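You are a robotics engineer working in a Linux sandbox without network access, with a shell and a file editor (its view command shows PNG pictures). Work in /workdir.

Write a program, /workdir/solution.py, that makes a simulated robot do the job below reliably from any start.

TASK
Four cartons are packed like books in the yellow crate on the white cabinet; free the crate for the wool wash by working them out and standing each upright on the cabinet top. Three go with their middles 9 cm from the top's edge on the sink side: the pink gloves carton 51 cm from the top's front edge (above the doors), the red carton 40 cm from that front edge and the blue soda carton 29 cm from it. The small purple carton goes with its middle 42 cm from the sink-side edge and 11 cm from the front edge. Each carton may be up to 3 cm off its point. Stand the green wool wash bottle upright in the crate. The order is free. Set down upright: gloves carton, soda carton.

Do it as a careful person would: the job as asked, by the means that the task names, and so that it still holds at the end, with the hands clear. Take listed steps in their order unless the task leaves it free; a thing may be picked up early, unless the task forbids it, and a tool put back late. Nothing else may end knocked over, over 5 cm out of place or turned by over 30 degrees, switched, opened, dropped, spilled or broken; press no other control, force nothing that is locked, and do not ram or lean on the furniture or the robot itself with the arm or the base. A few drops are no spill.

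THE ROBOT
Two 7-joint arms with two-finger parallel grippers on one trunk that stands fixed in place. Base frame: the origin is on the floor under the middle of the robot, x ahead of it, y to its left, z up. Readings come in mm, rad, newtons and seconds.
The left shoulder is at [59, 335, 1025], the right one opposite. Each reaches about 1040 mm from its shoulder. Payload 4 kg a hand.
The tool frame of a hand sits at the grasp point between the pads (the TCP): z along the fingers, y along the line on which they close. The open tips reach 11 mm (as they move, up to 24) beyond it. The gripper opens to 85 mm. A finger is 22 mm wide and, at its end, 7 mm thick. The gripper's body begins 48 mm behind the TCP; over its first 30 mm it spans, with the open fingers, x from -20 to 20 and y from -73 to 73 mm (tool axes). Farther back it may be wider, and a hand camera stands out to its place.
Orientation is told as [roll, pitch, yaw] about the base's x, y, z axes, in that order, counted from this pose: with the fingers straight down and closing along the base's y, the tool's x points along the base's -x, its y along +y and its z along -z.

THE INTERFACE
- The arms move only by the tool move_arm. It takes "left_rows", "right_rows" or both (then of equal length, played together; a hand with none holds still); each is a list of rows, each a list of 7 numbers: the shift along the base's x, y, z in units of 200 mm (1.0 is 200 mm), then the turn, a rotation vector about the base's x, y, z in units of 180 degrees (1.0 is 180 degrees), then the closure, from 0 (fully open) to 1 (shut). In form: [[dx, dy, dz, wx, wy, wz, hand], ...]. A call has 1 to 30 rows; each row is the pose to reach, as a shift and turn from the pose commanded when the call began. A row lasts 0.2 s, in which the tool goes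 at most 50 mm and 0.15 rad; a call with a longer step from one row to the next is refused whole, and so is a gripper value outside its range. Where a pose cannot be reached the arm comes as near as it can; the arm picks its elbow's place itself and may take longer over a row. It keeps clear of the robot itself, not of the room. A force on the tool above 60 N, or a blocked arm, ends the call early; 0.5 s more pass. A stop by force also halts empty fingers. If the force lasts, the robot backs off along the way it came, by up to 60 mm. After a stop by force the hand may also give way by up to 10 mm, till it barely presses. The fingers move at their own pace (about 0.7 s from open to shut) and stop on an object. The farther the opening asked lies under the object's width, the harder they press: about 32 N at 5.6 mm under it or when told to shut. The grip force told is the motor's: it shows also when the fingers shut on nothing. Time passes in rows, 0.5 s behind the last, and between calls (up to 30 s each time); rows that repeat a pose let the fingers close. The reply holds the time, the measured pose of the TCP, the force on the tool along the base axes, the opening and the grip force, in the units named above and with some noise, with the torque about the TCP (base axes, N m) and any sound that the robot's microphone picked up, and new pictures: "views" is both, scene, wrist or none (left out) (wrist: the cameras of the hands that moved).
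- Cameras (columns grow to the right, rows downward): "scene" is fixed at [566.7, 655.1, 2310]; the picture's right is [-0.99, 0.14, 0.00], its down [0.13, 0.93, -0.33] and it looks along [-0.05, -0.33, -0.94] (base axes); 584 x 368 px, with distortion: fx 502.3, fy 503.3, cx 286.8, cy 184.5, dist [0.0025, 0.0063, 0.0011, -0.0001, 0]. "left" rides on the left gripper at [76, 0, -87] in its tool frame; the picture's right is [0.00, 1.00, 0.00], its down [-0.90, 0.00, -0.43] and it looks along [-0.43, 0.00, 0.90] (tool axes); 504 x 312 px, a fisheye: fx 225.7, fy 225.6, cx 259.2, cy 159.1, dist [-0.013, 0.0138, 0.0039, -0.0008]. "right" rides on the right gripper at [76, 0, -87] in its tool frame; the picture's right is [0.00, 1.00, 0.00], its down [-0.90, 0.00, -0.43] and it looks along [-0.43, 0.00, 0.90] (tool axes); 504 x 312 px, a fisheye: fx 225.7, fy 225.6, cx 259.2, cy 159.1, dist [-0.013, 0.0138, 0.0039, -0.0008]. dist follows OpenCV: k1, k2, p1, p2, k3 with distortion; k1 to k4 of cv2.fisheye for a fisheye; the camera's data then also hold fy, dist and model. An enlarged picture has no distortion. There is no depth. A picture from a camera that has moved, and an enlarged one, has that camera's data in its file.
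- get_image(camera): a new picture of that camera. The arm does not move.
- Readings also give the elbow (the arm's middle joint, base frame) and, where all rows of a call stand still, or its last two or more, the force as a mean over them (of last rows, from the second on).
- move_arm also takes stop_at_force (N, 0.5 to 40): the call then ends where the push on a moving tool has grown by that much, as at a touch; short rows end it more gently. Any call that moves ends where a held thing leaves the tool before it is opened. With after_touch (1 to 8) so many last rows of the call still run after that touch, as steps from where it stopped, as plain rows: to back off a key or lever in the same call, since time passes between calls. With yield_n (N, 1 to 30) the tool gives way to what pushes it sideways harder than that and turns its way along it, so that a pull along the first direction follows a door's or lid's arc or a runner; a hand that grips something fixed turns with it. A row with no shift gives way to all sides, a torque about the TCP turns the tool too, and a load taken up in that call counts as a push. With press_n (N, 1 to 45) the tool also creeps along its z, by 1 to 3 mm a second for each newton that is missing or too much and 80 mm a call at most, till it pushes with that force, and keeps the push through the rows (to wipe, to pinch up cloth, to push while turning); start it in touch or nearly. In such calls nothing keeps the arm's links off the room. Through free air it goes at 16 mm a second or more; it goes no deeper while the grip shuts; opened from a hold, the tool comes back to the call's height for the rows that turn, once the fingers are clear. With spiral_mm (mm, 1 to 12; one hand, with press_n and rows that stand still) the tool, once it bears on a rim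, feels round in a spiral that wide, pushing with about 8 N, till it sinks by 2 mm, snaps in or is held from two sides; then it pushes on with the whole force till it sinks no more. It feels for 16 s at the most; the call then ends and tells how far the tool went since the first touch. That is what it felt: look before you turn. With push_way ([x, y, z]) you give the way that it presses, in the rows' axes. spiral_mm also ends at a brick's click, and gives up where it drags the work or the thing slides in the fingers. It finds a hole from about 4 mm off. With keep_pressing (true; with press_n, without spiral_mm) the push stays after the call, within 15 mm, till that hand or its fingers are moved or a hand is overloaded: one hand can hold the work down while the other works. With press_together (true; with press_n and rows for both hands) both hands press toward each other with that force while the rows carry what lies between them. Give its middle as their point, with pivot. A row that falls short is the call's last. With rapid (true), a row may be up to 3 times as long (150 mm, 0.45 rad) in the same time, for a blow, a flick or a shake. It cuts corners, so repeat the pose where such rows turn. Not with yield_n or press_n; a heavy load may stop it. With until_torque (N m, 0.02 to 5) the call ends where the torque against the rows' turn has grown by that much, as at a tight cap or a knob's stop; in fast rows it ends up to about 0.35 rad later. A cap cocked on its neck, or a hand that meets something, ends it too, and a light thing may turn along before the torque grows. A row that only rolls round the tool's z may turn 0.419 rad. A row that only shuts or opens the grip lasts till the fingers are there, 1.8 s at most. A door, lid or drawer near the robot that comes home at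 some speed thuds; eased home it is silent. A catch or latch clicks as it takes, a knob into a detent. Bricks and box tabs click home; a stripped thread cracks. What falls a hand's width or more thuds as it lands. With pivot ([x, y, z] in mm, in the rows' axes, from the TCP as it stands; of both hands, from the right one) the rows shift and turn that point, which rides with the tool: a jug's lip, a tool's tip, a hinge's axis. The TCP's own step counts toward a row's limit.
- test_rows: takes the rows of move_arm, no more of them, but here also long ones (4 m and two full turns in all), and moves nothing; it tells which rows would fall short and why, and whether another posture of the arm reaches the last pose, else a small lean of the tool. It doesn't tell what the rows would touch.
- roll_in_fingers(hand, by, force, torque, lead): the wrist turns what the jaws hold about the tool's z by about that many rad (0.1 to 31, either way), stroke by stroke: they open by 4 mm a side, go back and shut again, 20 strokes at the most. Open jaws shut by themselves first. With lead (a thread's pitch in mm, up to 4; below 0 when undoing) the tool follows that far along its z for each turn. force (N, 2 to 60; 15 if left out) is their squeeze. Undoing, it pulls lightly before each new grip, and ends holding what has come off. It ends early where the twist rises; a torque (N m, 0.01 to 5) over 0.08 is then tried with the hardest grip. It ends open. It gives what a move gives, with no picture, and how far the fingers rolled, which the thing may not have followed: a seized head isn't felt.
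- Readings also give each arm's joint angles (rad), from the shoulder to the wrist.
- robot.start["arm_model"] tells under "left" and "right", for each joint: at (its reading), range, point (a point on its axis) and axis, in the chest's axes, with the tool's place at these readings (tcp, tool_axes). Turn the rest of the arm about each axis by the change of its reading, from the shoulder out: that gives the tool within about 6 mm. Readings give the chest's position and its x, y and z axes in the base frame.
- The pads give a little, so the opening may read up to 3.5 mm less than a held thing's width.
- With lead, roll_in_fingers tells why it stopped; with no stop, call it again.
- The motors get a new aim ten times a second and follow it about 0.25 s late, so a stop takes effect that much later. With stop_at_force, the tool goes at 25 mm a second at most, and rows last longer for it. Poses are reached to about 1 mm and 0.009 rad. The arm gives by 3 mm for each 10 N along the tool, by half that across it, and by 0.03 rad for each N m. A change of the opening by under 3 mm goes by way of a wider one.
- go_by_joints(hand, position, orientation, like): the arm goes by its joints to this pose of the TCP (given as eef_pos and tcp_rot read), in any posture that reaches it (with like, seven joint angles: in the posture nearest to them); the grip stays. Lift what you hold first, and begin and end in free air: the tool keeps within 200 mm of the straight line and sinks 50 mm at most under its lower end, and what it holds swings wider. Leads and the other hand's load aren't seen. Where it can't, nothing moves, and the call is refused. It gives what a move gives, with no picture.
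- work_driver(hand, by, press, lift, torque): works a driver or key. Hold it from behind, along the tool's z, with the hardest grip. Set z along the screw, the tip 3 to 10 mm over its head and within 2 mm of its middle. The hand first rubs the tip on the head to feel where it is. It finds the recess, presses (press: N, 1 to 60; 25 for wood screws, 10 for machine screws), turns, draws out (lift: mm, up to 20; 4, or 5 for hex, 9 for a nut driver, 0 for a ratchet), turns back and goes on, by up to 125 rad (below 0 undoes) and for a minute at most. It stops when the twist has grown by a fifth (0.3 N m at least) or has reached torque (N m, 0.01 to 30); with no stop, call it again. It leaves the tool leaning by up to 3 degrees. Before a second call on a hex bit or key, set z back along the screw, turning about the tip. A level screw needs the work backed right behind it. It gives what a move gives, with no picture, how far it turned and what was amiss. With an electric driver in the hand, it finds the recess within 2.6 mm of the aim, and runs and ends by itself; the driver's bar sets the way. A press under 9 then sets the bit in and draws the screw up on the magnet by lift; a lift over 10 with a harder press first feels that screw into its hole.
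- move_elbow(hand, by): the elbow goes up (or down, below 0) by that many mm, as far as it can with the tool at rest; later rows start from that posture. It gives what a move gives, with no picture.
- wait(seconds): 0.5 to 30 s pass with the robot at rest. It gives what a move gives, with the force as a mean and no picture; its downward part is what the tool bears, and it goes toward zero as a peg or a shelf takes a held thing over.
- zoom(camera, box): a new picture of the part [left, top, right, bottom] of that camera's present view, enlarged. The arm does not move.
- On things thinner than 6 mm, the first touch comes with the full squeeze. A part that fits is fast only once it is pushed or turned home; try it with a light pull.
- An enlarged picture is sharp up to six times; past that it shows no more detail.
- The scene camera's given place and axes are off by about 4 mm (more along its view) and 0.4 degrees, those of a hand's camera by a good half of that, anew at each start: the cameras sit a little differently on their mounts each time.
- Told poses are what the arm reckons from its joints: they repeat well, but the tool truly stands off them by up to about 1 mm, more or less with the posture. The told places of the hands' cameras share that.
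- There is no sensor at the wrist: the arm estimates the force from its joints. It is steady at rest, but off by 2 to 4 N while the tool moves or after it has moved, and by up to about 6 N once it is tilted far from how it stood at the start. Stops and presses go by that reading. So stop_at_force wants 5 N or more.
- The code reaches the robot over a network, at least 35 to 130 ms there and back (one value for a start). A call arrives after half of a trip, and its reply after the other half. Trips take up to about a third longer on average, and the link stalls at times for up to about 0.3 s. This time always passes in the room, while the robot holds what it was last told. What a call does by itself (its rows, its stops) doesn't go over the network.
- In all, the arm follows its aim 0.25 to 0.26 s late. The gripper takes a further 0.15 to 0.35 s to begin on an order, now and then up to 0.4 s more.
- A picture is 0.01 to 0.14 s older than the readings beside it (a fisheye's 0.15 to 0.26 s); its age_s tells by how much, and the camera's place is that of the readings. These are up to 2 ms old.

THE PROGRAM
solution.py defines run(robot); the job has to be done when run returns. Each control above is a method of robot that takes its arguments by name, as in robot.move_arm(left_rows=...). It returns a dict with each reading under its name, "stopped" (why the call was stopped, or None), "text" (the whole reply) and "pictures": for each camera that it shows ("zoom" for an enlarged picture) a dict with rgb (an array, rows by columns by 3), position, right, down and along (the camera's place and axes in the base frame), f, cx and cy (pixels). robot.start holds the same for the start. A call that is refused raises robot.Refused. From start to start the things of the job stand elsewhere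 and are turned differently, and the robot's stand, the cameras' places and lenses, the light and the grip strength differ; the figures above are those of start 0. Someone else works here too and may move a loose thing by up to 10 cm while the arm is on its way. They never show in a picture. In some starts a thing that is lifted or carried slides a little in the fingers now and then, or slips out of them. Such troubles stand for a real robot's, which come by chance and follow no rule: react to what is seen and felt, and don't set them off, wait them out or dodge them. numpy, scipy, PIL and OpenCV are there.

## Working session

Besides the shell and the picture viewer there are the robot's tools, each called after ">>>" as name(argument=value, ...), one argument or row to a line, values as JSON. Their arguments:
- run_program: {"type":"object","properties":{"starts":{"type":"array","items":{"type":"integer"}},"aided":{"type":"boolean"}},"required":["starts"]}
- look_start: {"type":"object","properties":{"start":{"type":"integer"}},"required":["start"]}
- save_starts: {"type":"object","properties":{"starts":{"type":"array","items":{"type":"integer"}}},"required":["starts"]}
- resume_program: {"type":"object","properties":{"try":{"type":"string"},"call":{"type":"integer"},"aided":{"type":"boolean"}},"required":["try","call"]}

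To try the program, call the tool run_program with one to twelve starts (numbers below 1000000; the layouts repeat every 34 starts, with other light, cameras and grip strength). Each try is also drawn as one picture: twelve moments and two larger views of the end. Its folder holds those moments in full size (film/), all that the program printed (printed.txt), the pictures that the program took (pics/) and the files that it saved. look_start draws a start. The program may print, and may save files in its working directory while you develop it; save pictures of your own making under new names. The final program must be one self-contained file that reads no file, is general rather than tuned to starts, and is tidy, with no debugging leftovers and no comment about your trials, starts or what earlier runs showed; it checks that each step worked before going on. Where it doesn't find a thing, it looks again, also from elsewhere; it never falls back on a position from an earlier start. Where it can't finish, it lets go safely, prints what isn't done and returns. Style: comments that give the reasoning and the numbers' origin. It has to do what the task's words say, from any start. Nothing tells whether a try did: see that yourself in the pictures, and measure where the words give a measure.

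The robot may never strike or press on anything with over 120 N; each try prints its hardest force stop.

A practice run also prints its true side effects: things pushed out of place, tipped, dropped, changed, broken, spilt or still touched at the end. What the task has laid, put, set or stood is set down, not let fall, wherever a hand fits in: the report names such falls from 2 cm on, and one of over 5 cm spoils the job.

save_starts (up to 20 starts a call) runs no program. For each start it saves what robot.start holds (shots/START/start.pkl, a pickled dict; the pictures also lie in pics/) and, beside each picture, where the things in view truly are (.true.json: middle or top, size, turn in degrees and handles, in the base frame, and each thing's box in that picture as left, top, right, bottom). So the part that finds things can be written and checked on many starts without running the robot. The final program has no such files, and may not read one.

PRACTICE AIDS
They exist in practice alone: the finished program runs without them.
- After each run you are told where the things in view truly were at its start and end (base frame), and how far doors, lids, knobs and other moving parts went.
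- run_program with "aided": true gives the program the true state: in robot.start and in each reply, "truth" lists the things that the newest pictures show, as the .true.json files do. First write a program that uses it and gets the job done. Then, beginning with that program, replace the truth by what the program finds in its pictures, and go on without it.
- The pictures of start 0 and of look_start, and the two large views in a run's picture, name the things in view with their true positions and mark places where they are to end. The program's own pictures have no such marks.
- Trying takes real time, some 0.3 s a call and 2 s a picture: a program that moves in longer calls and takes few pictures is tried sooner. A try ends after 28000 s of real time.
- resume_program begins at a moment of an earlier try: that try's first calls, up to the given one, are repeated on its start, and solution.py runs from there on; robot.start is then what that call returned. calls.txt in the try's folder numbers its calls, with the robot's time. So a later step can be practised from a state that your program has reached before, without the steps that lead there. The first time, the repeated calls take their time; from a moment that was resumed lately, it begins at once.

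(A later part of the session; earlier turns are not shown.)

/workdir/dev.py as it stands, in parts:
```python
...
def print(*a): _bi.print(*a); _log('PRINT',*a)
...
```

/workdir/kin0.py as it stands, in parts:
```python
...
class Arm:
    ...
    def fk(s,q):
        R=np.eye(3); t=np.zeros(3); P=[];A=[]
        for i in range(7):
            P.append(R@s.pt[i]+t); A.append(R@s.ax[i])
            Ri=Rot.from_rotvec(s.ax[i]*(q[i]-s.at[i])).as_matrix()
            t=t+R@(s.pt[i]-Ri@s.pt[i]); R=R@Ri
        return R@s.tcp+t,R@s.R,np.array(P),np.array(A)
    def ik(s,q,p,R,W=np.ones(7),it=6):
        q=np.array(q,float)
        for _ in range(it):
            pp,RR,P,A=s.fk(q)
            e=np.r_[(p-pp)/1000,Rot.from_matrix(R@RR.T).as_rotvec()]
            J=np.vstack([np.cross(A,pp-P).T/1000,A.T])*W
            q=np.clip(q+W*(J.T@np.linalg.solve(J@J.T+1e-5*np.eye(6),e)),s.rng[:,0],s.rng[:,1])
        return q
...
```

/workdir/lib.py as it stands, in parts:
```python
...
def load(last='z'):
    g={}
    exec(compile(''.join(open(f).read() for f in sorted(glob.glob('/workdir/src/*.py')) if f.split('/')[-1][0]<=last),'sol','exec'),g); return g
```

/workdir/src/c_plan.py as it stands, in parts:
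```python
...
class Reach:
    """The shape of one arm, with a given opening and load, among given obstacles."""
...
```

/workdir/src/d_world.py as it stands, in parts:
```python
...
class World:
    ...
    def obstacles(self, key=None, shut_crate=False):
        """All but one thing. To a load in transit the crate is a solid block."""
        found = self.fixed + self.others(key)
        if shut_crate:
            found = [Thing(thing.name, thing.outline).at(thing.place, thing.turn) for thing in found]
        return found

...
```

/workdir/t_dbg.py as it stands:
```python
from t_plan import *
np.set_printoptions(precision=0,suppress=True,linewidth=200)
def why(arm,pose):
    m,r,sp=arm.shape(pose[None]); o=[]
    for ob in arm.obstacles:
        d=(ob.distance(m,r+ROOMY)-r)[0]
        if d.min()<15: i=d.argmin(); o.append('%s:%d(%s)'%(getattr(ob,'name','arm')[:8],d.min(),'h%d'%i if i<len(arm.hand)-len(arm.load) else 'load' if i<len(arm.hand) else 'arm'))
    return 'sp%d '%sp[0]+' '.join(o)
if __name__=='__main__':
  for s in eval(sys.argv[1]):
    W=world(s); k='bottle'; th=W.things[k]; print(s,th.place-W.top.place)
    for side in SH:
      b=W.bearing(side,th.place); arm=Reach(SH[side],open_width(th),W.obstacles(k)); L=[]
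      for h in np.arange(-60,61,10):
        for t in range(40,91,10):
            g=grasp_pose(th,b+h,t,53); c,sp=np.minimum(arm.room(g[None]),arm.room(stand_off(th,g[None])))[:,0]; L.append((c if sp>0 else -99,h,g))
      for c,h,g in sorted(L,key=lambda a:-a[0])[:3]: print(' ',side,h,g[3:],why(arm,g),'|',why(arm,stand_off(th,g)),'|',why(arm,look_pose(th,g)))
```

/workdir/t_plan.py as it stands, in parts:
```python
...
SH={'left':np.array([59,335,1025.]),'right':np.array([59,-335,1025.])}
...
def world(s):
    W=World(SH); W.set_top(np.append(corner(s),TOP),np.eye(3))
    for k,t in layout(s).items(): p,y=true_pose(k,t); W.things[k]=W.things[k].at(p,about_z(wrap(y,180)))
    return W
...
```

```bash
cd /workdir && cut -c1-190 runs/009_start0/log.txt
```

```text
  1.8 #1  l 6 [ 422  184 1220] 180/0 F [-1  0 -2] g 85.1 0.1 q [-0.1  0.3 -0.8  1.   0.2  1.9  2.6]  
  5.4 #2  l 12 [ 421  184 1220] 0/0 F [ 0 -1 -1] g 85.1 0.1 q [ 0.8  0.2  0.5  1.1 -0.1  1.9 -0.3]  
  8.7 #3  l 0 [ 400  330 1260] -20/35 F [-1 -2  0] g 85.1 0.1 q [-0.1 -0.3  0.1  1.6 -0.3  1.3  0.6]  
 10.6 #4  r 6 [ 323 -192 1220] 180/0 F [-1  2 -2] g 85.1 0.0 q [ 0.6 -0.   0.1  1.3  0.   1.8  2.7]  
 14.5 #5  r 12 [ 324 -192 1220] 0/0 F [0 1 0] g 85.1 0.1 q [ 0.5 -0.   0.   1.3  0.   1.8 -0.5]  
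 17.0 #6  r 0 [ 400 -240 1260] 15/35 F [ 2  2 -1] g 85.1 0.0 q [ 0.4 -0.3  0.1  1.6  0.   1.2 -0. ]  
 19.2 #9  l 6 [ 430  330 1341] -25/68 F [-2 -1 -1] g 85.1 0.0 q [ 0.1 -0.5  0.4  1.8 -0.7  0.9  1. ]  
 21.1 #10  r 6 [ 430 -241 1301] 25/68 F [ 0  0 -2] g 85.1 0.0 q [ 0.6 -0.6  0.3  2.  -0.1  0.5  0.3]  
 21.1    search find_room/search True ammonia err [-0.9  0. ] y0 lean 0/0 sup 0.71 den 0.05
 21.1    search find_room/search True jug err [1.6 4. ] y5 lean 0/0 sup 0.75 den 0.07
 21.1    search find_room/search True crate err [-1.7 -0.8] y0 lean 0/0 sup 0.34 den 0.19
 21.1    search find_room/search True bottle err [0.8 4.3 0. ] y6 lean 0/0 sup 0.79 den 0.19
 21.1    top [ 316.3 -247.8  870. ] 0.00
 27.4 #14 find_cartons/park l 7 [ 330  372 1300] -25/55 F [-2  1 -1] g 85.1 0.0 q [ 0.  -0.6  0.5  1.8 -0.5  1.3  0.9]  
 30.4 #15 find_cartons r 9 [ 389   -3 1160] 0/35 F [ 0  2 -1] g 85.1 0.1 q [-1.  -0.4 -1.7  1.5  0.   1.1 -0.8]  
 30.4    search find_cartons/search True pink err [-1.4  0.3  0. ] y0 lean 0/0 sup 1.00 den 0.07
 30.4    search find_cartons/search True blue err [-0.6 -0.5  0. ] y0 lean 0/0 sup 0.82 den 0.06
 30.4    search find_cartons/search True red err [-2.   1.1  0. ] y0 lean 0/0 sup 0.94 den 0.09
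 30.4    search find_cartons/search True purple err [-0.8 -0.9  0. ] y-1 lean 0/0 sup 0.76 den 0.05
 30.4    plan right 17 [ 433.9  -11.7 1050.6   -0.3   35. ] d27 [ 821.6 -158.9 1046.6   13.    35. ]
 36.3 #18 pink/approach r 2 [ 388  -11 1192] 0/35 F [0 3 1] g 60.5 0.1 q [-1.  -0.3 -1.6  1.5  0.   1.2 -0.7]  
 36.3    locate pink err [-0.6 -0.9  0. ] y0 lean 0/0 sup 0.99 den 0.00 miss 413
 38.8 #22 pink/approach r 6 [ 435  -13 1105] 0/35 F [ 0  2 -1] g 60.5 0.0 q [-1.2 -0.4 -1.8  1.6 -0.   0.9 -0.7]  
 38.8    locate pink err [-1.1 -0.4  0. ] y0 lean 0/0 sup 1.00 den 0.00 miss 413
 42.1 #24 pink/grip r 12 [ 434  -13 1051] 0/35 F [0 1 0] g 60.5 0.1 q [-1.3 -0.5 -1.8  1.8 -0.1  0.8 -0.6]  
 43.5 #25 pink/grip r 1 [ 434  -12 1051] 0/35 F [0 0 0] g 39.2 17.0 q [-1.3 -0.5 -1.8  1.8 -0.1  0.8 -0.6]  
 47.0 #27 pink r 5 [ 434  -13 1091] 0/35 F [ 1  2 -1] g 39.2 17.0 q [-1.2 -0.4 -1.8  1.7 -0.1  0.9 -0.7]  
 47.0    slide 0.9 pink err [-0.8  0.2 -0.7] y0 lean 0/1
 54.0 #29 pink r 30 [ 789 -165 1102] 10/35 F [ 0  3 -2] g 39.2 17.2 q [-2.6 -0.8 -2.3  0.9 -0.7  1.1  0.3]  
 55.4 #30 pink r 4 [ 821 -160 1078] 13/34 F [0 1 1] g 39.2 16.9 q [-2.7 -0.8 -2.3  0.8 -0.8  1.1  0.3]  
 55.4    slide 0.1 pink err [ 1.   0.8 -0.2] y0 lean 1/1
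 58.6 #32 pink/set_down r 11 [ 821 -159 1047] 13/35 F [2 4 0] g 39.2 17.0 q [-2.7 -0.8 -2.4  0.9 -0.8  1.   0.4] 1 (right hand): the force on the tool changed by as mu 
 59.9 #33 pink/let_go r 1 [ 821 -159 1047] 13/34 F [2 4 0] g 54.4 0.1 q [-2.7 -0.8 -2.4  0.9 -0.8  1.   0.4]  
 61.9 #34 pink/let_go r 6 [ 821 -159 1101] 13/34 F [ 1  3 -1] g 54.4 0.0 q [-2.7 -0.8 -2.3  0.7 -0.8  1.2  0.3]  
 63.9 #36 pink/let_go r 6 [ 776 -170 1189] 13/34 F [-1  3 -2] g 54.4 0.2 q [-2.7 -0.7 -2.3  0.6 -0.7  1.3  0.3]  
 63.9    locate pink err [-0.7  0.1  0. ] y0 lean 0/0 sup 1.00 den 0.00 miss 0
 63.9    plan right 21 [ 436.6   83.5 1050.3    0.4   25. ] d17 [ 605.2 -160.4 1046.3   68.    25. ]
 71.9 #39 blue/approach r 16 [ 403   84 1197] 0/25 F [ 1  3 -1] g 75.6 0.1 q [-1.5 -0.6 -2.   1.  -0.3  1.5 -0.6]  
 71.9    locate blue err [-1.2 -0.8  0. ] y0 lean 0/0 sup 1.00 den 0.00 miss 293
 74.4 #43 blue/approach r 6 [ 436   83 1105] 0/25 F [0 2 0] g 75.6 0.1 q [-1.6 -0.6 -2.   1.2 -0.3  1.3 -0.6]  
 74.4    locate blue err [-0.6 -0.7  0. ] y0 lean 0/0 sup 1.00 den 0.00 miss 293
 77.7 #45 blue/grip r 12 [ 437   84 1051] 0/25 F [1 2 0] g 75.6 0.1 q [-1.5 -0.6 -2.   1.4 -0.4  1.1 -0.6]  
 79.6 #46 blue/grip r 1 [ 437   84 1051] 0/25 F [ 0  2 -1] g 55.3 31.3 q [-1.5 -0.6 -2.   1.4 -0.4  1.1 -0.6]  
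 81.3 #47 blue/deepen r 5 [ 437   94 1056] 0/25 F [-2  2 -8] g 55.3 31.4 q [-1.5 -0.7 -2.   1.3 -0.3  1.2 -0.6]  
 82.9 #48 blue/deepen/set_down r 5 [ 437   95 1051] 0/25 F [-2  2 -6] g 55.3 31.2 q [-1.5 -0.7 -2.   1.3 -0.4  1.1 -0.6]  (right hand): the force on the tool changed by as muc 
 84.3 #49 blue/deepen r 1 [ 437   95 1050] 0/25 F [-1  3  0] g 60.8 0.0 q [-1.5 -0.7 -2.   1.3 -0.4  1.1 -0.6]  
 86.1 #50 blue/deepen/grip r 6 [ 436   94 1027] 0/25 F [0 1 1] g 60.8 0.0 q [-1.5 -0.7 -2.   1.4 -0.4  1.1 -0.6]  
 87.4 #51 blue/deepen/grip r 1 [ 436   95 1027] 0/25 F [0 1 1] g 54.7 31.7 q [-1.5 -0.7 -2.   1.4 -0.4  1.1 -0.6]  
 90.8 #53 blue r 5 [ 437   94 1067] 0/25 F [  0   2 -10] g 54.7 31.4 q [-1.5 -0.7 -2.   1.3 -0.4  1.2 -0.6]  
 90.8    slide 1.0 blue err [-2.8  1.1 -0.9] y0 lean 1/0
 97.8 #55 blue r 30 [ 620 -139 1088] 56/25 F [ 0  2 -9] g 54.7 30.9 q [-2.6 -0.5 -2.4  1.2 -0.7  1.3  1.2]  
 99.0 #56 blue r 3 [ 605 -160 1054] 68/25 F [-1  2 -7] g 54.7 31.4 q [-2.7 -0.6 -2.4  1.3 -0.8  1.4  1.5]  
 99.0    slide 6.0 blue err [-1.1  0.   0.2] y0 lean 0/0
101.9 #58 blue/set_down r 10 [ 605 -161 1030] 68/25 F [-2  3 -5] g 54.7 31.2 q [-2.7 -0.6 -2.4  1.4 -0.8  1.3  1.5] 0 (right hand): the force on the tool changed by as mu 
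103.2 #59 blue/let_go r 1 [ 605 -161 1030] 68/25 F [-2  2  0] g 69.7 0.0 q [-2.7 -0.6 -2.4  1.4 -0.8  1.3  1.5]  
105.0 #60 blue/let_go r 6 [ 605 -161 1085] 68/25 F [-2  1 -1] g 69.7 0.0 q [-2.7 -0.5 -2.4  1.2 -0.8  1.5  1.5]  
107.0 #62 blue/let_go r 6 [ 592 -193 1178] 68/25 F [-3  2 -1] g 69.7 0.0 q [-2.8 -0.5 -2.4  1.  -0.8  1.7  1.4]  
107.0    locate blue err [-0.7 -0.3  0. ] y0 lean 0/0 sup 1.00 den 0.00 miss 0
107.0    plan right 25 [ 433.3   33.2 1013.6   -0.2   35. ] d34 [ 721.3 -162.2 1009.6   65.1   35. ]
113.2 #65 red/approach r 11 [ 387   34 1154] 0/35 F [ 1  2 -1] g 60.8 0.1 q [-1.1 -0.6 -1.5  1.5 -0.3  1.2 -0.5]  
113.2    locate red err [-1.8 -1.   0. ] y0 lean 0/0 sup 0.99 den 0.00 miss 336
115.7 #69 red/approach r 6 [ 434   31 1068] 0/35 F [ 0  1 -1] g 60.8 0.1 q [-1.3 -0.6 -1.7  1.6 -0.3  0.9 -0.5]  
115.7    locate red err [-0.5 -1.   0. ] y0 lean 0/0 sup 1.00 den 0.00 miss 335
119.1 #71 red/grip r 12 [ 435   32 1014] -1/35 F [ 0  4 -1] g 60.8 0.1 q [-1.3 -0.6 -1.9  1.7 -0.3  0.7 -0.6]  
120.5 #72 red/grip r 1 [ 434   32 1014] 0/35 F [-1  2  2] g 39.2 19.4 q [-1.3 -0.6 -1.9  1.7 -0.3  0.7 -0.6]  
124.4 #74 red r 5 [ 435   31 1054] 0/35 F [ 1  1 -2] g 39.2 19.4 q [-1.3 -0.6 -1.8  1.6 -0.2  0.8 -0.6]  
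124.4    slide 0.8 red err [ 0.2  0.5 -0.3] y0 lean 0/0
131.4 #76 red r 30 [ 720  -95 1072] 64/35 F [-1  2  0] g 39.2 19.8 q [-2.8 -0.8 -2.5  0.9 -1.   1.4  1.3]  
133.4 #77 red r 6 [ 721 -162 1038] 65/35 F [-3  4 -2] g 39.2 19.0 q [-2.9 -0.8 -2.4  1.  -1.1  1.4  1.5]  
133.4    slide 2.6 red err [-1.1  1.2 -0.8] y0 lean 0/0
136.7 #79 red/set_down r 11 [ 721 -163 1010] 65/35 F [-2  2  0] g 39.2 18.7 q [-2.8 -0.8 -2.4  1.1 -1.1  1.4  1.6] 1 (right hand): the force on the tool changed by as mu 
137.9 #80 red/let_go r 1 [ 721 -163 1010] 65/35 F [-1  1 -1] g 54.4 0.1 q [-2.8 -0.8 -2.4  1.1 -1.1  1.4  1.6]  
139.7 #81 red/let_go r 6 [ 720 -162 1066] 65/35 F [0 2 0] g 54.4 0.0 q [-2.9 -0.8 -2.4  0.9 -1.1  1.5  1.5]  
141.7 #83 red/let_go r 6 [ 701 -205 1150] 65/35 F [-1 -1 -1] g 54.4 0.0 q [-3.  -0.7 -2.4  0.8 -1.1  1.7  1.4]  
141.7    locate red err [0.1 0.7 0. ] y0 lean 0/0 sup 0.99 den 0.00 miss 6
146.2 #85 purple/approach/choose/park r 15 [ 330 -448 1300] 25/55 F [1 2 0] g 54.4 0.2 q [-2.8  0.6 -2.3  1.6 -0.3  1.3  1. ]  
146.2    plan left 17 [437.  -56.8 998.4  -1.1  15. ] d40 [424.1 179.3 994.4  -3.9  15. ]
153.4 #87 purple/approach l 17 [ 416  -56 1150] -1/15 F [-2  0 -2] g 60.5 0.0 q [-1.7 -0.6 -1.9  1.  -0.4  1.6 -0.5]  
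153.4    locate purple err [-1.4 -1.4  0. ] y0 lean 0/0 sup 1.00 den 0.00 miss 229
155.8 #91 purple/approach l 6 [ 437  -57 1054] 0/15 F [-1 -1 -2] g 60.5 0.1 q [-1.7 -0.7 -1.9  1.3 -0.5  1.3 -0.4]  
155.8    locate purple err [-2.1 -1.8  0. ] y0 lean 0/0 sup 0.99 den 0.00 miss 230
159.3 #93 purple/grip l 13 [435 -58 998] 0/15 F [-1  0  0] g 60.5 0.0 q [-1.6 -0.7 -2.   1.4 -0.5  1.2 -0.4]  
160.7 #94 purple/grip l 1 [435 -58 999] 0/15 F [-1 -2 -1] g 39.2 16.9 q [-1.6 -0.7 -2.   1.4 -0.5  1.2 -0.4]  
163.9 #96 purple l 5 [ 435  -58 1039] 0/15 F [-1  0 -2] g 39.2 16.6 q [-1.6 -0.7 -2.   1.3 -0.5  1.3 -0.4]  
163.9    slide 0.2 purple err [-2.7 -0.4  0.3] y0 lean 0/0
169.9 #98 purple l 25 [ 423  180 1024] -4/15 F [-1 -1 -2] g 39.2 16.7 q [-1.6 -0.2 -1.8  1.9 -0.2  1.  -0. ]  
169.9    slide 8.2 purple err [-2.2 -0.3 -0.3] y0 lean 0/0
172.4 #100 purple/set_down l 9 [ 424  179 1003] -4/15 F [-2 -1 -1] g 39.2 16.8 q [-1.7 -0.3 -1.8  1.9 -0.3  0.9  0. ]  (left hand): the force on the tool changed by as much 
173.7 #101 purple/let_go l 1 [ 423  180 1003] -4/15 F [-1  0  0] g 54.4 0.0 q [-1.6 -0.3 -1.8  1.9 -0.3  0.9  0. ]  
175.5 #102 purple/let_go l 6 [ 424  179 1058] -4/15 F [-1  0 -1] g 54.4 0.1 q [-1.5 -0.2 -1.7  1.8 -0.2  1.1 -0.1]  
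177.6 #104 purple/let_go l 6 [ 403  180 1156] -4/15 F [-2 -1 -2] g 54.4 0.0 q [-1.1 -0.1 -1.4  1.5 -0.1  1.4 -0.2]  
177.6    locate purple err [-0.8 -1.3  0. ] y0 lean 0/0 sup 0.99 den 0.00 miss 5
181.9 #106 bottle/approach/choose/park l 11 [ 330  373 1299] -25/55 F [-2 -2 -1] g 54.4 0.0 q [-0.4 -0.5  0.4  1.8 -0.7  1.4  1.2]  
181.9    plan right 8 [ 862.7  -62.8 1118.2   18.8   60. ] d53 [ 433.5   -6.1 1122.2   41.5   60. ]
188.0 #108 bottle/approach r 17 [ 744 -103 1211] 19/60 F [ 2  3 -1] g 78.5 0.1 q [-2.5 -0.4 -2.5  1.4 -0.8  0.5  0.7]  
188.0    locate bottle err [-0.1  0.5  0. ] y17 lean 0/0 sup 0.91 den 0.03 
190.3 #112 bottle/approach r 5 [ 808  -85 1151] 19/60 F [-1  2 -2] g 78.5 0.1 q [-2.6 -0.6 -2.6  1.3 -0.9  0.4  0.8]  
190.3    locate bottle err [-0.7  0.   0. ] y11 lean 0/0 sup 0.92 den 0.04 
194.1 #114 bottle/grip r 14 [ 861  -68 1118] 18/60 F [ 0  3 -1] g 78.5 0.0 q [-2.6 -0.7 -2.6  1.1 -1.   0.4  0.8]  
196.2 #115 bottle/grip r 1 [ 861  -67 1118] 18/60 F [ 0  3 -1] g 48.4 31.2 q [-2.6 -0.7 -2.6  1.1 -1.1  0.4  0.8]  
200.6 #117 bottle r 4 [ 860  -68 1148] 18/60 F [  1   3 -11] g 48.4 30.8 q [-2.6 -0.7 -2.5  1.  -1.   0.5  0.7]  
200.6    slide 2.0 bottle err [-1.5  0.9 -2.1] y10 lean 0/1
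208.6 #119 bottle r 26 [ 434   -6 1238] 42/60 F [-1  2 -9] g 48.4 30.2 q [-0.  -0.2 -0.5  1.9 -0.6  0.4  0.6]  
208.6    slide 3.7 bottle err [-2.5  3.8 -1.6] y9 lean 0/1
210.6 #121 bottle/set_down r 5 [ 434   -6 1150] 42/60 F [  1   3 -11] g 48.1 30.6 q [ 0.4 -0.1 -0.3  2.2 -1.   0.1  1. ]  
213.3 #122 bottle/set_down r 10 [ 434   -6 1123] 42/60 F [ -2   2 -10] g 48.1 30.1 q [ 1.4 -0.1  0.6  2.2 -1.1 -0.1  1.1] 0 (right hand): the force on the tool changed by as mu 
214.8 #123 bottle/let_go r 1 [ 434   -5 1123] 42/61 F [ 0  2 -2] g 72.0 0.0 q [ 1.4 -0.1  0.7  2.2 -1.  -0.1  1.1]  
217.1 #124 bottle/let_go r 7 [ 391  -44 1154] 42/61 F [ 1  3 -1] g 72.0 0.1 q [ 1.4 -0.4  0.4  2.3 -2.  -0.3  2. ]  
219.1 #126 bottle/let_go r 5 [ 340  -90 1215] 42/60 F [ 1  2 -1] g 72.0 0.0 q [ 1.5 -0.6  0.3  2.2 -2.2 -0.7  2.3]  
219.1    locate bottle err [-1.5 -0.9  0. ] y10 lean 0/0 sup 0.93 den 0.00 
223.5 #128 stand_back/park r 15 [ 330 -448 1300] 25/55 F [ 2  2 -1] g 72.0 0.1 q [ 1.4 -1.1  0.3  1.6 -2.3 -1.6  2.9]  
223.5    search stand_back/notice_moves/search True red err [ 4.9 -0.8  0. ] y2 lean 0/0 sup 0.63 den 0.24
223.5 PRINT Done: the cartons stand at their points, the wool wash in the crate.
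```

```bash
cd /workdir && grep -v "^ *[0-9.]* *locate\|let_go\|/grip\|slide" runs/009_start7/log.txt | cut -c1-210 | sed -n '7,75p'; cut -c1-200 runs/009_start32/log.txt | tail -9
```

```text
 18.9 #9  l 6 [ 430  330 1340] -25/68 F [-1  0 -3] g 85.1 0.0 q [ 0.1 -0.5  0.5  1.8 -0.7  0.9  1. ]  
 20.7 #10  r 6 [ 430 -240 1300] 25/68 F [ 2 -1  0] g 85.1 0.0 q [ 0.6 -0.6  0.3  2.  -0.1  0.5  0.3]  
 20.7    search find_room/search True ammonia err [ 0.1 -0.3] y0 lean 0/0 sup 0.61 den 0.10
 20.7    search find_room/search True jug err [-0.8  3. ] y8 lean 0/0 sup 0.74 den 0.09
 20.7    search find_room/search True crate err [-2.2  2.8] y0 lean 0/0 sup 0.86 den 0.19
 20.7    search find_room/search False bottle none sup 0.83 den 0.36
 20.7    top [ 368.8 -197.2  870. ] 0.00
 26.9 #14  l 7 [ 400  520 1340] -35/60 F [-1 -1 -2] g 85.1 0.1 q [ 0.9 -0.4  1.6  1.3 -0.6  1.6  1.3]  
 29.0 #15  r 7 [ 420  -40 1329] 5/60 F [ 2 -2 -1] g 85.1 0.0 q [-0.6 -0.4 -1.1  1.5  0.2  0.9 -0.7]  
 29.0    search find_room/search True ammonia err [-1.   1.5] y0 lean 0/0 sup 0.54 den 0.19
 29.0    search find_room/search True jug err [-1.7  1.9] y5 lean 0/0 OLD sup 0.74 den 0.10
 29.0    search find_room/search True crate err [-1.9  3.9] y0 lean 0/0 sup 0.85 den 0.17
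 29.0    search find_room/search True bottle err [ 2.5 -0.6  0. ] y-8 lean 0/0 sup 0.82 den 0.34
 29.0    top [ 369.1 -196.1  870. ] 0.00
 36.6 #19 find_cartons/park l 7 [ 329  424 1300] -25/55 F [ 1 -1 -2] g 85.1 0.1 q [ 0.  -0.5  0.7  1.7 -0.5  1.4  1.1]  
 38.4 #20 find_cartons r 6 [ 405  -26 1160] 0/35 F [2 0 1] g 85.1 0.2 q [-1.  -0.4 -1.6  1.6 -0.   1.1 -0.7]  
 38.4    search find_cartons/search True pink err [-0.7  2.   0. ] y0 lean 0/0 sup 0.99 den 0.05
 38.4    search find_cartons/search True blue err [-0.1 -0.8  0. ] y0 lean 0/0 sup 0.79 den 0.06
 38.4    search find_cartons/search True red err [-1.1  2.8  0. ] y0 lean 0/0 sup 0.97 den 0.08
 38.4    search find_cartons/search True purple err [0.9 2.4 0. ] y0 lean 0/0 sup 0.82 den 0.00
 38.4    plan right 17 [ 450.5  -39.  1050.3   -0.7   45. ] d27 [ 873.4 -107.7 1046.3   15.7   45. ]
 44.7 #23 pink/approach r 3 [ 394  -38 1182] 0/45 F [ 2  1 -1] g 60.5 0.0 q [-0.7 -0.4 -1.4  1.7  0.1  0.9 -0.8]  
 44.7    search pink/approach/notice_moves/search False bottle err [ 2.5 -0.6  0. ] y-8 lean 0/0 sup 0.21 den 0.56
 47.0 #27 pink/approach r 5 [ 450  -39 1105] 0/45 F [2 0 0] g 60.5 0.0 q [-1.1 -0.4 -1.6  1.8  0.1  0.7 -0.7]  
 55.6 #32 pink r 5 [ 452  -39 1091] 0/45 F [ 3 -1 -1] g 39.1 17.3 q [-1.1 -0.4 -1.6  1.9  0.   0.6 -0.7]  
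 62.7 #34 pink r 30 [ 794 -110 1096] 8/45 F [ 1  1 -1] g 39.1 17.7 q [-2.5 -0.7 -2.4  1.1 -0.6  0.7  0.2]  
 64.5 #35 pink r 6 [ 873 -107 1077] 15/45 F [2 0 0] g 39.1 17.8 q [-2.7 -0.9 -2.5  0.8 -0.7  0.8  0.3]  
 67.6 #37 pink/set_down r 11 [ 873 -106 1047] 16/45 F [2 0 1] g 39.1 17.8 q [-2.7 -0.9 -2.6  0.8 -0.7  0.8  0.4] 1 (right hand): the force on the tool changed by as mu 
 72.4    plan right 20 [ 454.6   54.3 1050.1   -0.2   20. ] d17 [ 658.  -108.  1046.1   61.    20. ]
 78.7 #44 blue/approach r 14 [ 428   54 1200] 0/20 F [3 0 0] g 75.7 0.1 q [-1.8 -0.5 -2.2  0.9 -0.2  1.6 -0.6]  
 78.7    search blue/approach/notice_moves/search False bottle err [ 2.5 -0.6  0. ] y-8 lean 0/0 sup 0.00 den 1.00
 78.7    search blue/approach/notice_moves/search True pink err [-35.7  25.8   0. ] y87 lean 0/0 sup 0.70 den 0.08
 78.7    plan right 20 [ 454.2   56.9 1050.1    0.3   20. ] d17 [ 658.  -108.  1046.1   61.    20. ]
 82.4 #49 blue/approach r 2 [ 427   57 1200] 0/20 F [ 4 -2  2] g 75.7 0.1 q [-1.8 -0.5 -2.2  0.9 -0.2  1.6 -0.6]  
 82.4    search blue/approach/notice_moves/search False bottle err [ 2.5 -0.6  0. ] y-8 lean 0/0 sup 0.00 den 1.00
 85.0 #53 blue/approach r 6 [ 453   57 1105] 0/20 F [1 0 1] g 75.7 0.1 q [-1.7 -0.5 -2.2  1.2 -0.2  1.3 -0.6]  
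 92.1 #57 blue/deepen r 6 [ 454   69 1056] 0/20 F [ 3  0 -8] g 54.7 38.5 q [-1.7 -0.6 -2.2  1.3 -0.3  1.2 -0.6]  
 93.5 #58 blue/deepen/set_down r 5 [ 454   71 1051] 0/20 F [ 2 -2 -7] g 54.7 39.1 q [-1.7 -0.6 -2.2  1.3 -0.3  1.2 -0.6]  (right hand): the force on the tool changed by as muc 
 94.8 #59 blue/deepen r 1 [ 454   71 1051] 0/20 F [ 1 -1  1] g 60.7 0.0 q [-1.7 -0.6 -2.2  1.3 -0.3  1.2 -0.6]  
101.7 #63 blue r 5 [ 452   70 1067] 0/20 F [ 1 -2 -9] g 54.7 38.0 q [-1.7 -0.6 -2.2  1.3 -0.3  1.2 -0.6]  
108.5 #65 blue r 30 [ 662  -91 1083] 50/20 F [ 3  0 -7] g 54.7 38.6 q [-2.6 -0.7 -2.5  0.9 -0.6  1.4  0.9]  
109.8 #66 blue r 3 [ 658 -108 1055] 61/20 F [ 4  1 -9] g 54.7 37.9 q [-2.7 -0.7 -2.5  1.  -0.7  1.4  1.1]  
112.9 #68 blue/set_down r 11 [ 658 -109 1024] 61/20 F [ 2 -1 -3] g 54.7 38.1 q [-2.6 -0.7 -2.5  1.1 -0.7  1.3  1.2] 1 (right hand): the force on the tool changed by as mu 
118.1    STUCK in choose no clear way to move the pink gloves carton
118.1    STUCK in approach no clear way to move the pink gloves carton
118.1    STUCK in move no clear way to move the pink gloves carton
118.1 PRINT Trouble: no clear way to move the pink gloves carton.
118.1    STUCK in choose no clear way to move the pink gloves carton
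118.1    STUCK in approach no clear way to move the pink gloves carton
118.1    STUCK in move no clear way to move the pink gloves carton
118.1 PRINT Trouble: no clear way to move the pink gloves carton.
118.1    STUCK in choose no clear way to move the pink gloves carton
118.1    STUCK in approach no clear way to move the pink gloves carton
118.1    STUCK in move no clear way to move the pink gloves carton
118.1 PRINT Trouble: no clear way to move the pink gloves carton.
118.1    STUCK in choose no clear way to move the pink gloves carton
118.1    STUCK in approach no clear way to move the pink gloves carton
118.1    STUCK in move no clear way to move the pink gloves carton
118.1 PRINT Trouble: no clear way to move the pink gloves carton.
118.1    STUCK in choose no clear way to move the pink gloves carton
118.1    STUCK in approach no clear way to move the pink gloves carton
118.1    STUCK in move no clear way to move the pink gloves carton
118.1 PRINT Trouble: no clear way to move the pink gloves carton.
118.1    plan right 35 [ 450.     5.8 1019.3   -0.3   45. ] d28 [ 767.8 -111.8 1015.3   77.9   45. ]
124.9 #75 red/approach r 11 [ 393    6 1152] 0/45 F [ 4 -1  1] g 60.5 0.0 q [-0.9 -0.6 -1.4  1.7 -0.2  0.9 -0.6]  
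124.9    search red/approach/notice_moves/search False bottle err [ 2.5 -0.6  0. ] y-8 lean 0/0 sup 0.19 den 0.58
124.9    search red/approach/notice_moves/search True pink err [-41.7  17.1   0. ] y-65 lean 0/0 sup 0.45 den 0.14
127.6 #79 red/approach r 6 [ 450    7 1073] 0/45 F [ 2 -1  0] g 60.5 0.1 q [-1.2 -0.6 -1.6  1.8 -0.2  0.7 -0.6]  
136.3 #84 red r 5 [ 449    5 1060] 0/45 F [ 2  0 -4] g 39.1 17.8 q [-1.2 -0.6 -1.7  1.8 -0.1  0.6 -0.7]  
 19.7    search find_room/search True ammonia err [4.9 2.5] y0 lean 0/0 sup 0.64 den 0.07
 19.7    search find_room/search True jug err [3. 2.] y-22 lean 0/0 sup 0.65 den 0.06
 19.7    search find_room/search True crate err [3.3 0.8] y0 lean 0/0 sup 0.46 den 0.07
 19.7    search find_room/search True bottle err [10.6  1.9  0. ] y65 lean 0/0 sup 0.90 den 0.15
 19.7    top [321.3  54.8 870. ] 0.00
 19.7    STUCK in park no clear way for the right arm
 19.7    STUCK in find_cartons no clear way for the right arm
 19.7 PRINT Stopped: no clear way for the right arm.
 19.7 PRINT Not done: pink gloves carton, blue soda carton, red carton, purple carton, wool wash bottle.
```

View /workdir/runs/009_start7/film.png

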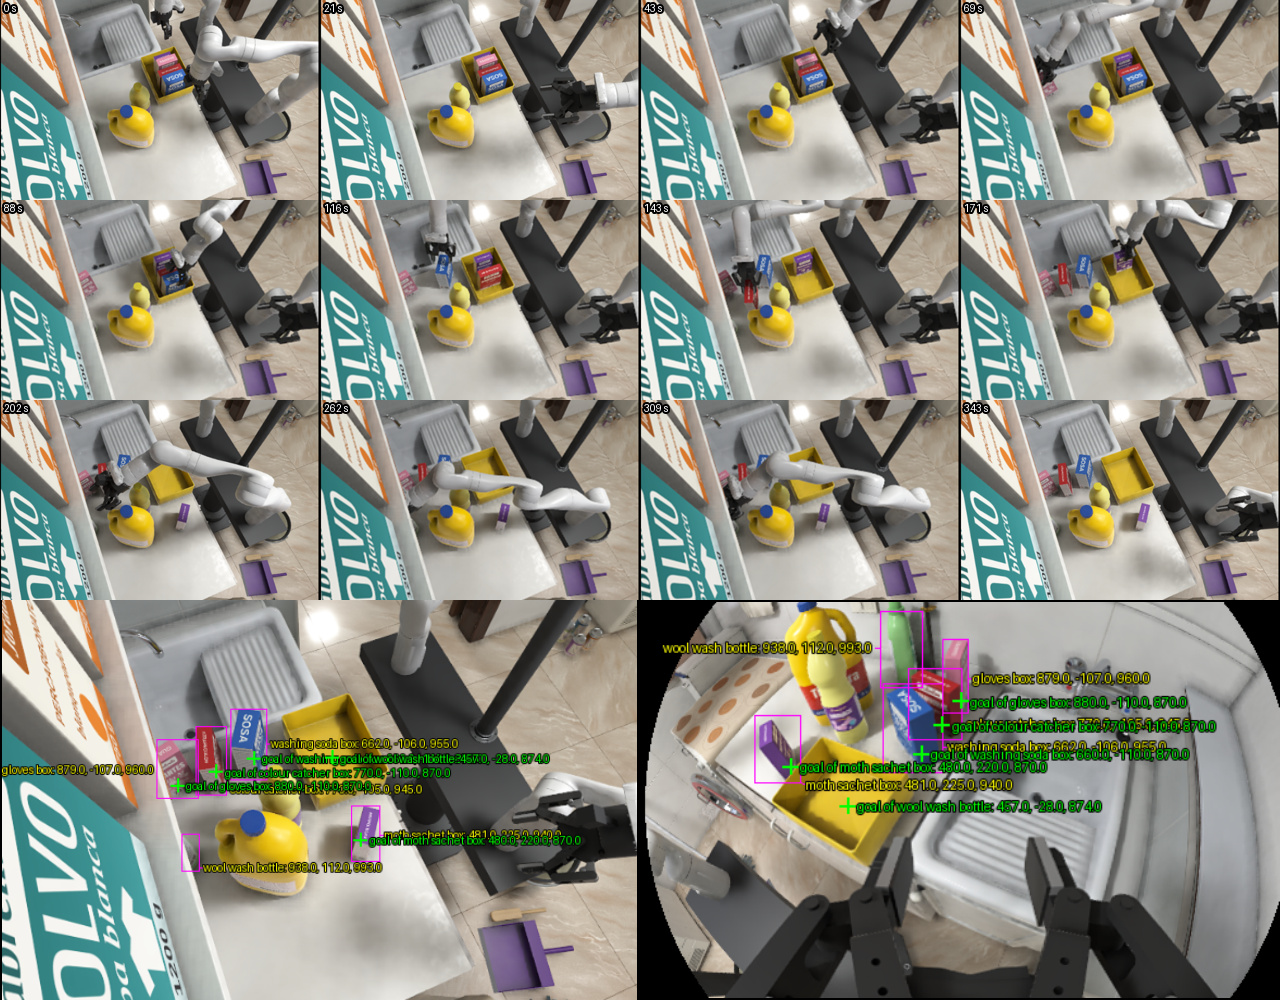

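```bash
cd /workdir && grep -n "bottle" runs/009_start7/log.txt | grep -v notice | cut -c1-230 | sed -n '3,32p'; python3 - <<'E'
from t_dbg import *
W=world(32)
arm=Reach(SH['right'],85,W.obstacles())
for p in ([430,-240,1300,25,68],[330,-280,1300,25,55],[330,-448,1300,25,55]): print(why(arm,np.array(p,float)))
E
```

```text
131:191.4 #116 bottle/approach/choose/park r 20 [ 330 -395 1299] 25/55 F [ 2  1 -1] g 54.5 0.0 q [-1.1 -0.3  0.1  1.7 -0.9  1.8  1.5]  
133:201.2 #118 bottle/approach l 23 [ 813  104 1211] 1/60 F [ 0 -1 -1] g 78.4 0.1 q [ 0.   0.7 -0.9  1.   1.4  0.9 -1.1]  
134:201.2    locate bottle err [ 0.  -4.4  0. ] y-21 lean 0/0 sup 0.80 den 0.11 
135:203.6 #122 bottle/approach l 5 [ 878  102 1150] 1/60 F [ 0  0 -1] g 78.4 0.1 q [ 0.1  0.9 -0.9  0.9  1.5  0.9 -1.1]  
136:203.6    locate bottle err [-1.4 -2.2  0. ] y-24 lean 0/0 sup 0.86 den 0.08 
137:207.3 #124 bottle/grip l 14 [ 935  103 1118] 0/60 F [0 0 0] g 78.4 0.0 q [ 0.1  1.  -0.9  0.7  1.5  0.8 -0.9]  
138:209.7 #125 bottle/grip l 1 [ 934  104 1119] 0/60 F [1 1 2] g 48.8 38.5 q [ 0.1  1.  -0.9  0.7  1.5  0.8 -0.9]  
139:214.4 #127 bottle l 4 [ 939  102 1120] 0/59 F [ 0  0 -6] g 49.2 38.6 q [ 0.2  1.  -0.9  0.6  1.4  0.9 -0.8]  (left hand): the arm was blocked; the commanded pose  
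140:216.1 #128 bottle/let_go l 1 [ 939  102 1120] 0/59 F [ 0  0 -1] g 72.9 0.1 q [ 0.2  1.  -0.9  0.6  1.4  0.9 -0.8]  
141:218.1 #129 bottle/let_go l 7 [ 883  103 1154] 0/58 F [ 1  0 -2] g 72.9 0.1 q [ 0.1  0.9 -0.9  0.8  1.4  0.9 -1. ]  
142:219.9 #131 bottle/let_go l 5 [ 815  102 1215] 0/59 F [ 0 -1 -1] g 72.9 0.0 q [ 0.   0.7 -0.9  1.   1.4  1.  -1. ]  
143:219.9    locate bottle err [-1.1 -3.4  0. ] y-24 lean 0/0 sup 0.87 den 0.07 
147:224.3 #134 bottle/approach l 2 [ 807  103 1211] 0/60 F [ 0 -2 -1] g 78.9 0.1 q [ 0.   0.7 -0.9  1.1  1.4  0.9 -1.1]  
148:224.3    locate bottle err [-0.7 -3.7  0. ] y-22 lean 0/0 sup 0.80 den 0.11 
149:226.5 #138 bottle/approach l 5 [ 877  103 1150] 0/60 F [ 1 -1  0] g 78.9 0.1 q [ 0.1  0.9 -0.9  0.9  1.5  0.9 -1. ]  
150:226.5    locate bottle err [-1.  -3.5  0. ] y-22 lean 0/0 sup 0.86 den 0.08 
151:230.3 #140 bottle/grip l 14 [ 933  103 1119] 0/60 F [1 0 0] g 78.9 0.2 q [ 0.1  1.  -0.8  0.7  1.4  0.8 -0.9]  
152:231.7 #141 bottle/grip l 1 [ 933  104 1119] 1/60 F [1 2 1] g 49.2 31.4 q [ 0.1  1.  -0.8  0.7  1.4  0.8 -0.9]  
153:236.4 #143 bottle l 4 [ 936  102 1120] 0/59 F [ 0 -1 -5] g 49.2 31.3 q [ 0.2  1.  -0.8  0.6  1.4  0.9 -0.8]  (left hand): the arm was blocked; the commanded pose  
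154:237.6 #144 bottle/let_go l 1 [ 936  102 1121] 0/59 F [ 1 -1  0] g 71.5 0.0 q [ 0.2  1.  -0.8  0.6  1.4  0.9 -0.8]  
155:239.7 #145 bottle/let_go l 7 [ 880  101 1154] 0/59 F [ 1  0 -1] g 71.5 0.0 q [ 0.1  0.9 -0.8  0.9  1.4  0.9 -1. ]  
156:241.7 #147 bottle/let_go l 5 [ 813  102 1216] 0/59 F [ 1 -1 -1] g 71.5 0.0 q [ 0.1  0.7 -0.9  1.   1.3  1.  -1. ]  
157:241.7    locate bottle err [-1.9 -3.6  0. ] y-22 lean 0/0 sup 0.87 den 0.07 
161:246.7 #150 bottle/approach l 2 [ 811  102 1222] 0/55 F [ 1 -1 -1] g 78.9 0.0 q [ 0.1  0.7 -0.9  0.9  1.3  1.  -0.9]  
162:246.7    locate bottle err [-0.4 -3.5  0. ] y-22 lean 0/0 sup 0.82 den 0.11 
163:249.0 #154 bottle/approach l 5 [ 878  104 1157] 1/55 F [ 1  0 -1] g 78.9 0.1 q [ 0.1  0.9 -0.9  0.7  1.3  1.  -0.8]  
164:249.0    locate bottle err [ 0.5 -2.2  0. ] y-22 lean 0/0 sup 0.88 den 0.07 
165:253.0 #156 bottle/grip l 15 [ 932  104 1119] 0/55 F [ 0  0 -2] g 78.9 0.0 q [ 0.2  1.1 -0.9  0.5  1.3  0.9 -0.7]  
166:255.2 #157 bottle/grip l 1 [ 932  105 1120] 0/55 F [-1  1  0] g 49.2 38.7 q [ 0.2  1.1 -0.9  0.5  1.3  0.9 -0.7]  
167:259.8 #159 bottle l 4 [ 937  103 1121] 0/54 F [-1 -1 -7] g 49.2 38.1 q [ 0.2  1.1 -0.9  0.3  1.2  1.  -0.6]  (left hand): the arm was blocked; the commanded pose  
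sp137 
sp61 robot:4(arm)
sp19 
```

```bash
cd /workdir && python3 - <<'E'
import pickle
L=pickle.load(open('runs/009_start7/log.pkl','rb'))
for i in (124,126,127):
    r=L[i][1]; print(i+1,L[i][0]); print('\n'.join(l for l in r['text'].split('\n') if not l.startswith(('right','chest','truth')))[:900])
E
ls runs/009_start7/ runs/009_start7/film; sed -n '124,129p' runs/009_start7/calls.txt | cut -c1-500
```

```text
125 bottle/grip
clock: 209.7
left_eef_pos: [934.5, 104.3, 1119.0]
left_tcp_rot: [0.004, 1.053, -3.131]
left_wrist_force: [1.3, 1.2, 2.2]
left_mean force: [0.31, 0.65, 0.82]
left_torque: [0.0, 0.02, 0.13]
left_finger_gap: 48.8
left_gripper_force: 38.5
left_joint angles: [0.133, 1.025, -0.869, 0.667, 1.471, 0.841, -0.913]
left_elbow: [415.0, 290.0, 1246.9]
left joints allow a turn about the tool's z of: [3.84, -2.094]
127 bottle
clock: 214.4
left_eef_pos: [939.0, 102.4, 1120.1]
left_tcp_rot: [-0.005, 1.025, 3.138]
left_wrist_force: [0.1, 0.2, -5.8]
left_torque: [-0.24, -0.22, 0.03]
left_finger_gap: 49.2
left_gripper_force: 38.6
left_joint angles: [0.161, 1.049, -0.878, 0.569, 1.408, 0.878, -0.806]
left_elbow: [419.1, 279.9, 1239.0]
left joints allow a turn about the tool's z of: [3.84, -2.269]
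stops so far: 1
stopped in row 4 (left hand): the arm was blocked; the commanded pose is now the measured one
128 bottle/let_go
clock: 216.1
left_eef_pos: [938.9, 101.7, 1120.4]
left_tcp_rot: [-0.007, 1.026, 3.136]
left_wrist_force: [0.5, 0.0, -0.8]
left_mean force: [0.2, -0.14, -2.11]
left_torque: [-0.1, -0.02, 0.12]
left_finger_gap: 72.9
left_gripper_force: 0.1
left_joint angles: [0.162, 1.049, -0.876, 0.572, 1.412, 0.876, -0.81]
left_elbow: [418.9, 279.1, 1238.9]
left joints allow a turn about the tool's z of: [3.84, -2.269]
stops so far: 1
runs/009_start7/:
calls.txt
film
film.png
log.pkl
log.txt
pics
printed.txt
solution.py

runs/009_start7/film:
00_0s.png
01_21s.png
02_43s.png
03_69s.png
04_88s.png
05_116s.png
06_143s.png
07_171s.png
08_202s.png
09_262s.png
10_309s.png
11_343s.png
124 207.3 s move_arm
125 209.7 s move_arm
126 209.8 s get_image
127 214.4 s move_arm
128 216.1 s move_arm
129 218.1 s move_arm
```

```bash
cd /workdir && python3 - <<'E'
import pickle,numpy as np
from kin0 import *
np.set_printoptions(precision=3,suppress=True,linewidth=200)
st=pickle.load(open('shots/7/start.pkl','rb')); a=Arm(st['arm_model']['left'],np.array(st['chest position']))
L=pickle.load(open('runs/009_start7/log.pkl','rb'))
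for i,(tag,r) in enumerate(L):
    if r['stopped'] and 'blocked' in r['stopped']:
        q0=np.array(L[i-2][1]['left_joint angles']); q1=np.array(r['left_joint angles']); p,R,P,A=a.fk(q0); q=q0
        for k in np.linspace(0,30,10): q=a.ik(q,p+[0,0,k],R)
        print('cmd',q-q0,'got',q1-q0,r['left_wrist_force'],r['left_torque'],'dt',round(r['clock']-L[i-1][1]['clock'],1))
E
```

```text
Traceback (most recent call last):
  File "<stdin>", line 10, in <module>
KeyError: 'clock'
```

```bash
cd /workdir && python3 - <<'E'
import pickle,numpy as np
from kin0 import *
np.set_printoptions(precision=3,suppress=True,linewidth=200)
st=pickle.load(open('shots/7/start.pkl','rb')); a=Arm(st['arm_model']['left'],np.array(st['chest position']))
L=pickle.load(open('runs/009_start7/log.pkl','rb')); print(L[125][1].keys())
for i,(tag,r) in enumerate(L):
    if r['stopped'] and 'blocked' in r['stopped']:
        q0=np.array(L[i-2][1]['left_joint angles']); q1=np.array(r['left_joint angles']); p,R,P,A=a.fk(q0); q=q0
        for k in np.linspace(0,30,10): q=a.ik(q,p+[0,0,k],R)
        print('cmd',q-q0,'got',q1-q0,r['left_wrist_force'],r['left_torque'],r['left_elbow'])
E
```

```text
dict_keys(['stopped', 'text', 'taken', 'truth', 'pictures'])
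cmd [ 0.026 -0.004 -0.032 -0.1   -0.041  0.05   0.105] got [ 0.028  0.024 -0.009 -0.098 -0.063  0.037  0.107] [0.1, 0.2, -5.8] [-0.24, -0.22, 0.03] [419.1, 279.9, 1239.0]
cmd [ 0.024 -0.003 -0.032 -0.1   -0.041  0.052  0.105] got [ 0.028  0.022 -0.006 -0.087 -0.055  0.038  0.096] [-0.2, -0.7, -5.1] [-0.04, -0.14, 0.13] [414.9, 278.0, 1244.0]
cmd [ 0.05   0.011 -0.025 -0.156 -0.029  0.071  0.12 ] got [ 0.053  0.042 -0.003 -0.157 -0.048  0.062  0.119] [-0.9, -1.3, -6.9] [-0.1, -0.21, 0.12] [423.1, 251.0, 1222.9]
cmd [ 0.047  0.014 -0.026 -0.156 -0.029  0.074  0.118] got [ 0.043  0.042 -0.009 -0.148 -0.051  0.061  0.118] [-0.2, -0.8, -5.5] [-0.09, 0.06, -0.03] [421.0, 250.1, 1226.9]
cmd [ 0.04   0.013 -0.027 -0.147 -0.029  0.077  0.112] got [ 0.044  0.047 -0.009 -0.152 -0.049  0.071  0.117] [-0.5, 0.3, -4.5] [-0.19, 0.12, -0.08] [417.9, 249.8, 1231.0]
cmd [ 0.036  0.014 -0.028 -0.145 -0.029  0.08   0.109] got [ 0.039  0.043 -0.005 -0.135 -0.04   0.071  0.106] [-0.6, -1.3, -4.6] [-0.1, 0.12, 0.19] [415.0, 249.9, 1236.0]
```

```bash
cd /workdir && cat > exp/e5.py <<'E'
import numpy as np
np.set_printoptions(precision=3,suppress=True,linewidth=200)
def run(robot):
    c=1-40/85
    def mv(d,n=2,tag='',**k):
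        rows=[[*(np.array(d)*(i+1)/n/200).tolist(),0,0,0,c] for i in range(n)]; r=robot.move_arm(left_rows=rows+[rows[-1]]*3,views='wrist',**k); sh(r,tag or str(d))
    def sh(r,tag):
        b=[(t['centre'],t['tilt']) for t in r.get('truth',[]) if t['name']=='wool wash bottle']
        print(tag,r['left_eef_pos'],r.get('left_mean force',r['left_wrist_force']),r['left_joint angles'],(r['stopped'] or '')[28:50],b)
    for i in range(4): mv([0,0,4])
    sh(robot.wait(seconds=2),'wait')
    for i in range(5): mv([-15,0,3],n=3)
E
cp exp/e5.py solution.py
```

```text
(no output)
```

>>> resume_program(
  try="009_start7",
  call=125,
  aided=true,
)

```text
start 7: the program ran to its end; ended at 230 s after 10 calls; force stops 0; side effects: wool wash/cap is still touched; bleach jug is still touched; picture: runs/010_start7/film.png
truly, at the start (base frame, mm): gloves box middle [457.0, -41.0, 964.0], turned 0.0 degrees; white cabinet top top [670.0, 200.0, 870.0], turned -90.0 degrees; colour catcher box middle [457.0, 3.0, 949.0], turned 0.0 degrees; washing soda box middle [457.0, 55.0, 959.0], turned 0.0 degrees; moth sachet box middle [457.0, -85.0, 944.0], turned 0.0 degrees; wool wash bottle middle [946.0, 109.0, 993.0], turned -141.0 degrees; ammonia bottle cap middle [649.0, 105.0, 1179.0], turned -49.0 degrees; ammonia bottle middle [649.0, 105.0, 1028.0], turned -49.0 degrees; can crate middle [457.0, -30.0, 915.0], turned -90.0 degrees; bleach jug middle [725.0, 203.0, 1053.0], turned -35.0 degrees; bleach jug cap middle [724.0, 204.0, 1227.0], turned -35.0 degrees
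truly, at the end (base frame, mm): gloves box middle [879.0, -107.0, 960.0], turned 15.0 degrees; colour catcher box middle [770.0, -105.0, 945.0], turned 78.0 degrees; washing soda box middle [662.0, -106.0, 955.0], turned 61.0 degrees; moth sachet box middle [481.0, 225.0, 940.0], turned 53.0 degrees; wool wash bottle middle [869.0, 106.0, 1024.0], turned -142.0 degrees; can crate top [457.0, -28.0, 874.0], turned -90.0 degrees; wool wash bottle cap middle [867.0, 103.0, 1159.0], turned -142.0 degrees; bleach jug cap middle [724.0, 204.0, 1227.0], turned -35.0 degrees; ammonia bottle cap middle [649.0, 105.0, 1179.0], turned -49.0 degrees; bleach jug middle [725.0, 203.0, 1053.0], turned -35.0 degrees; washer wall switch middle [985.0, 311.0, 1108.0], turned to 7.0 degrees (shut -7.0, open 7.0); ammonia bottle middle [649.0, 105.0, 1028.0], turned -49.0 degrees; striped rag middle [902.0, 34.0, 1455.0], its own corners [[899.0, 150.0, 1468.0], [903.0, -68.0, 1475.0], [911.0, -77.0, 1446.0], [934.0, 138.0, 1446.0]], 24% lying open
truly, parts that move: hot tap turns from 0 (shut) to 120 (open) degrees: 0 at the start, 0 to 0 on the way, 0 at the end; cold tap turns from 0 (shut) to 120 (open) degrees: 0 at the start, 0 to 0 on the way, 0 at the end; washer wall switch turns from -7 (shut) to 7 (open) degrees: 7 at the start, 7 to 7 on the way, 7 at the end
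[0, 0, 4] [935.5, 103.4, 1119.1] [0.76, 0.76, -4.01] [0.138, 1.028, -0.871, 0.653, 1.464, 0.846, -0.897]  [([946.0, 107.0, 993.0], 1)]
[0, 0, 4] [936.0, 103.0, 1119.3] [0.79, 0.33, -6.41] [0.141, 1.031, -0.873, 0.642, 1.459, 0.85, -0.885]  [([946.0, 107.0, 993.0], 1)]
[0, 0, 4] [936.4, 102.9, 1119.4] [1.01, 0.28, -6.97] [0.143, 1.035, -0.876, 0.632, 1.452, 0.855, -0.873]  [([946.0, 107.0, 994.0], 1)]
[0, 0, 4] [937.4, 103.2, 1119.8] [0.47, -0.21, -7.2] [0.148, 1.038, -0.88, 0.613, 1.443, 0.864, -0.853]  [([947.0, 107.0, 994.0], 1)]
wait [937.2, 103.2, 1119.8] [0.7, -0.09, -7.51] [0.148, 1.038, -0.88, 0.611, 1.442, 0.866, -0.852]  [([946.0, 107.0, 994.0], 1)]
[-15, 0, 3] [922.1, 103.2, 1119.5] [0.09, -1.69, -8.97] [0.124, 0.997, -0.866, 0.71, 1.45, 0.862, -0.92]  [([932.0, 107.0, 994.0], 1)]
[-15, 0, 3] [907.9, 103.2, 1121.6] [1.1, -1.59, -9.58] [0.105, 0.956, -0.855, 0.792, 1.456, 0.855, -0.979]  [([917.0, 106.0, 996.0], 1)]
[-15, 0, 3] [890.0, 103.0, 1144.6] [0.01, -1.8, -9.78] [0.082, 0.904, -0.887, 0.862, 1.485, 0.874, -1.023]  [([901.0, 106.0, 1019.0], 0)]
[-15, 0, 3] [874.7, 103.5, 1147.2] [1.46, -1.18, -9.01] [0.065, 0.866, -0.878, 0.937, 1.489, 0.871, -1.075]  [([885.0, 106.0, 1021.0], 0)]
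[-15, 0, 3] [859.9, 103.3, 1150.0] [1.43, -0.63, -9.52] [0.052, 0.829, -0.873, 1.002, 1.492, 0.869, -1.119]  [([869.0, 106.0, 1024.0], 1)]
```

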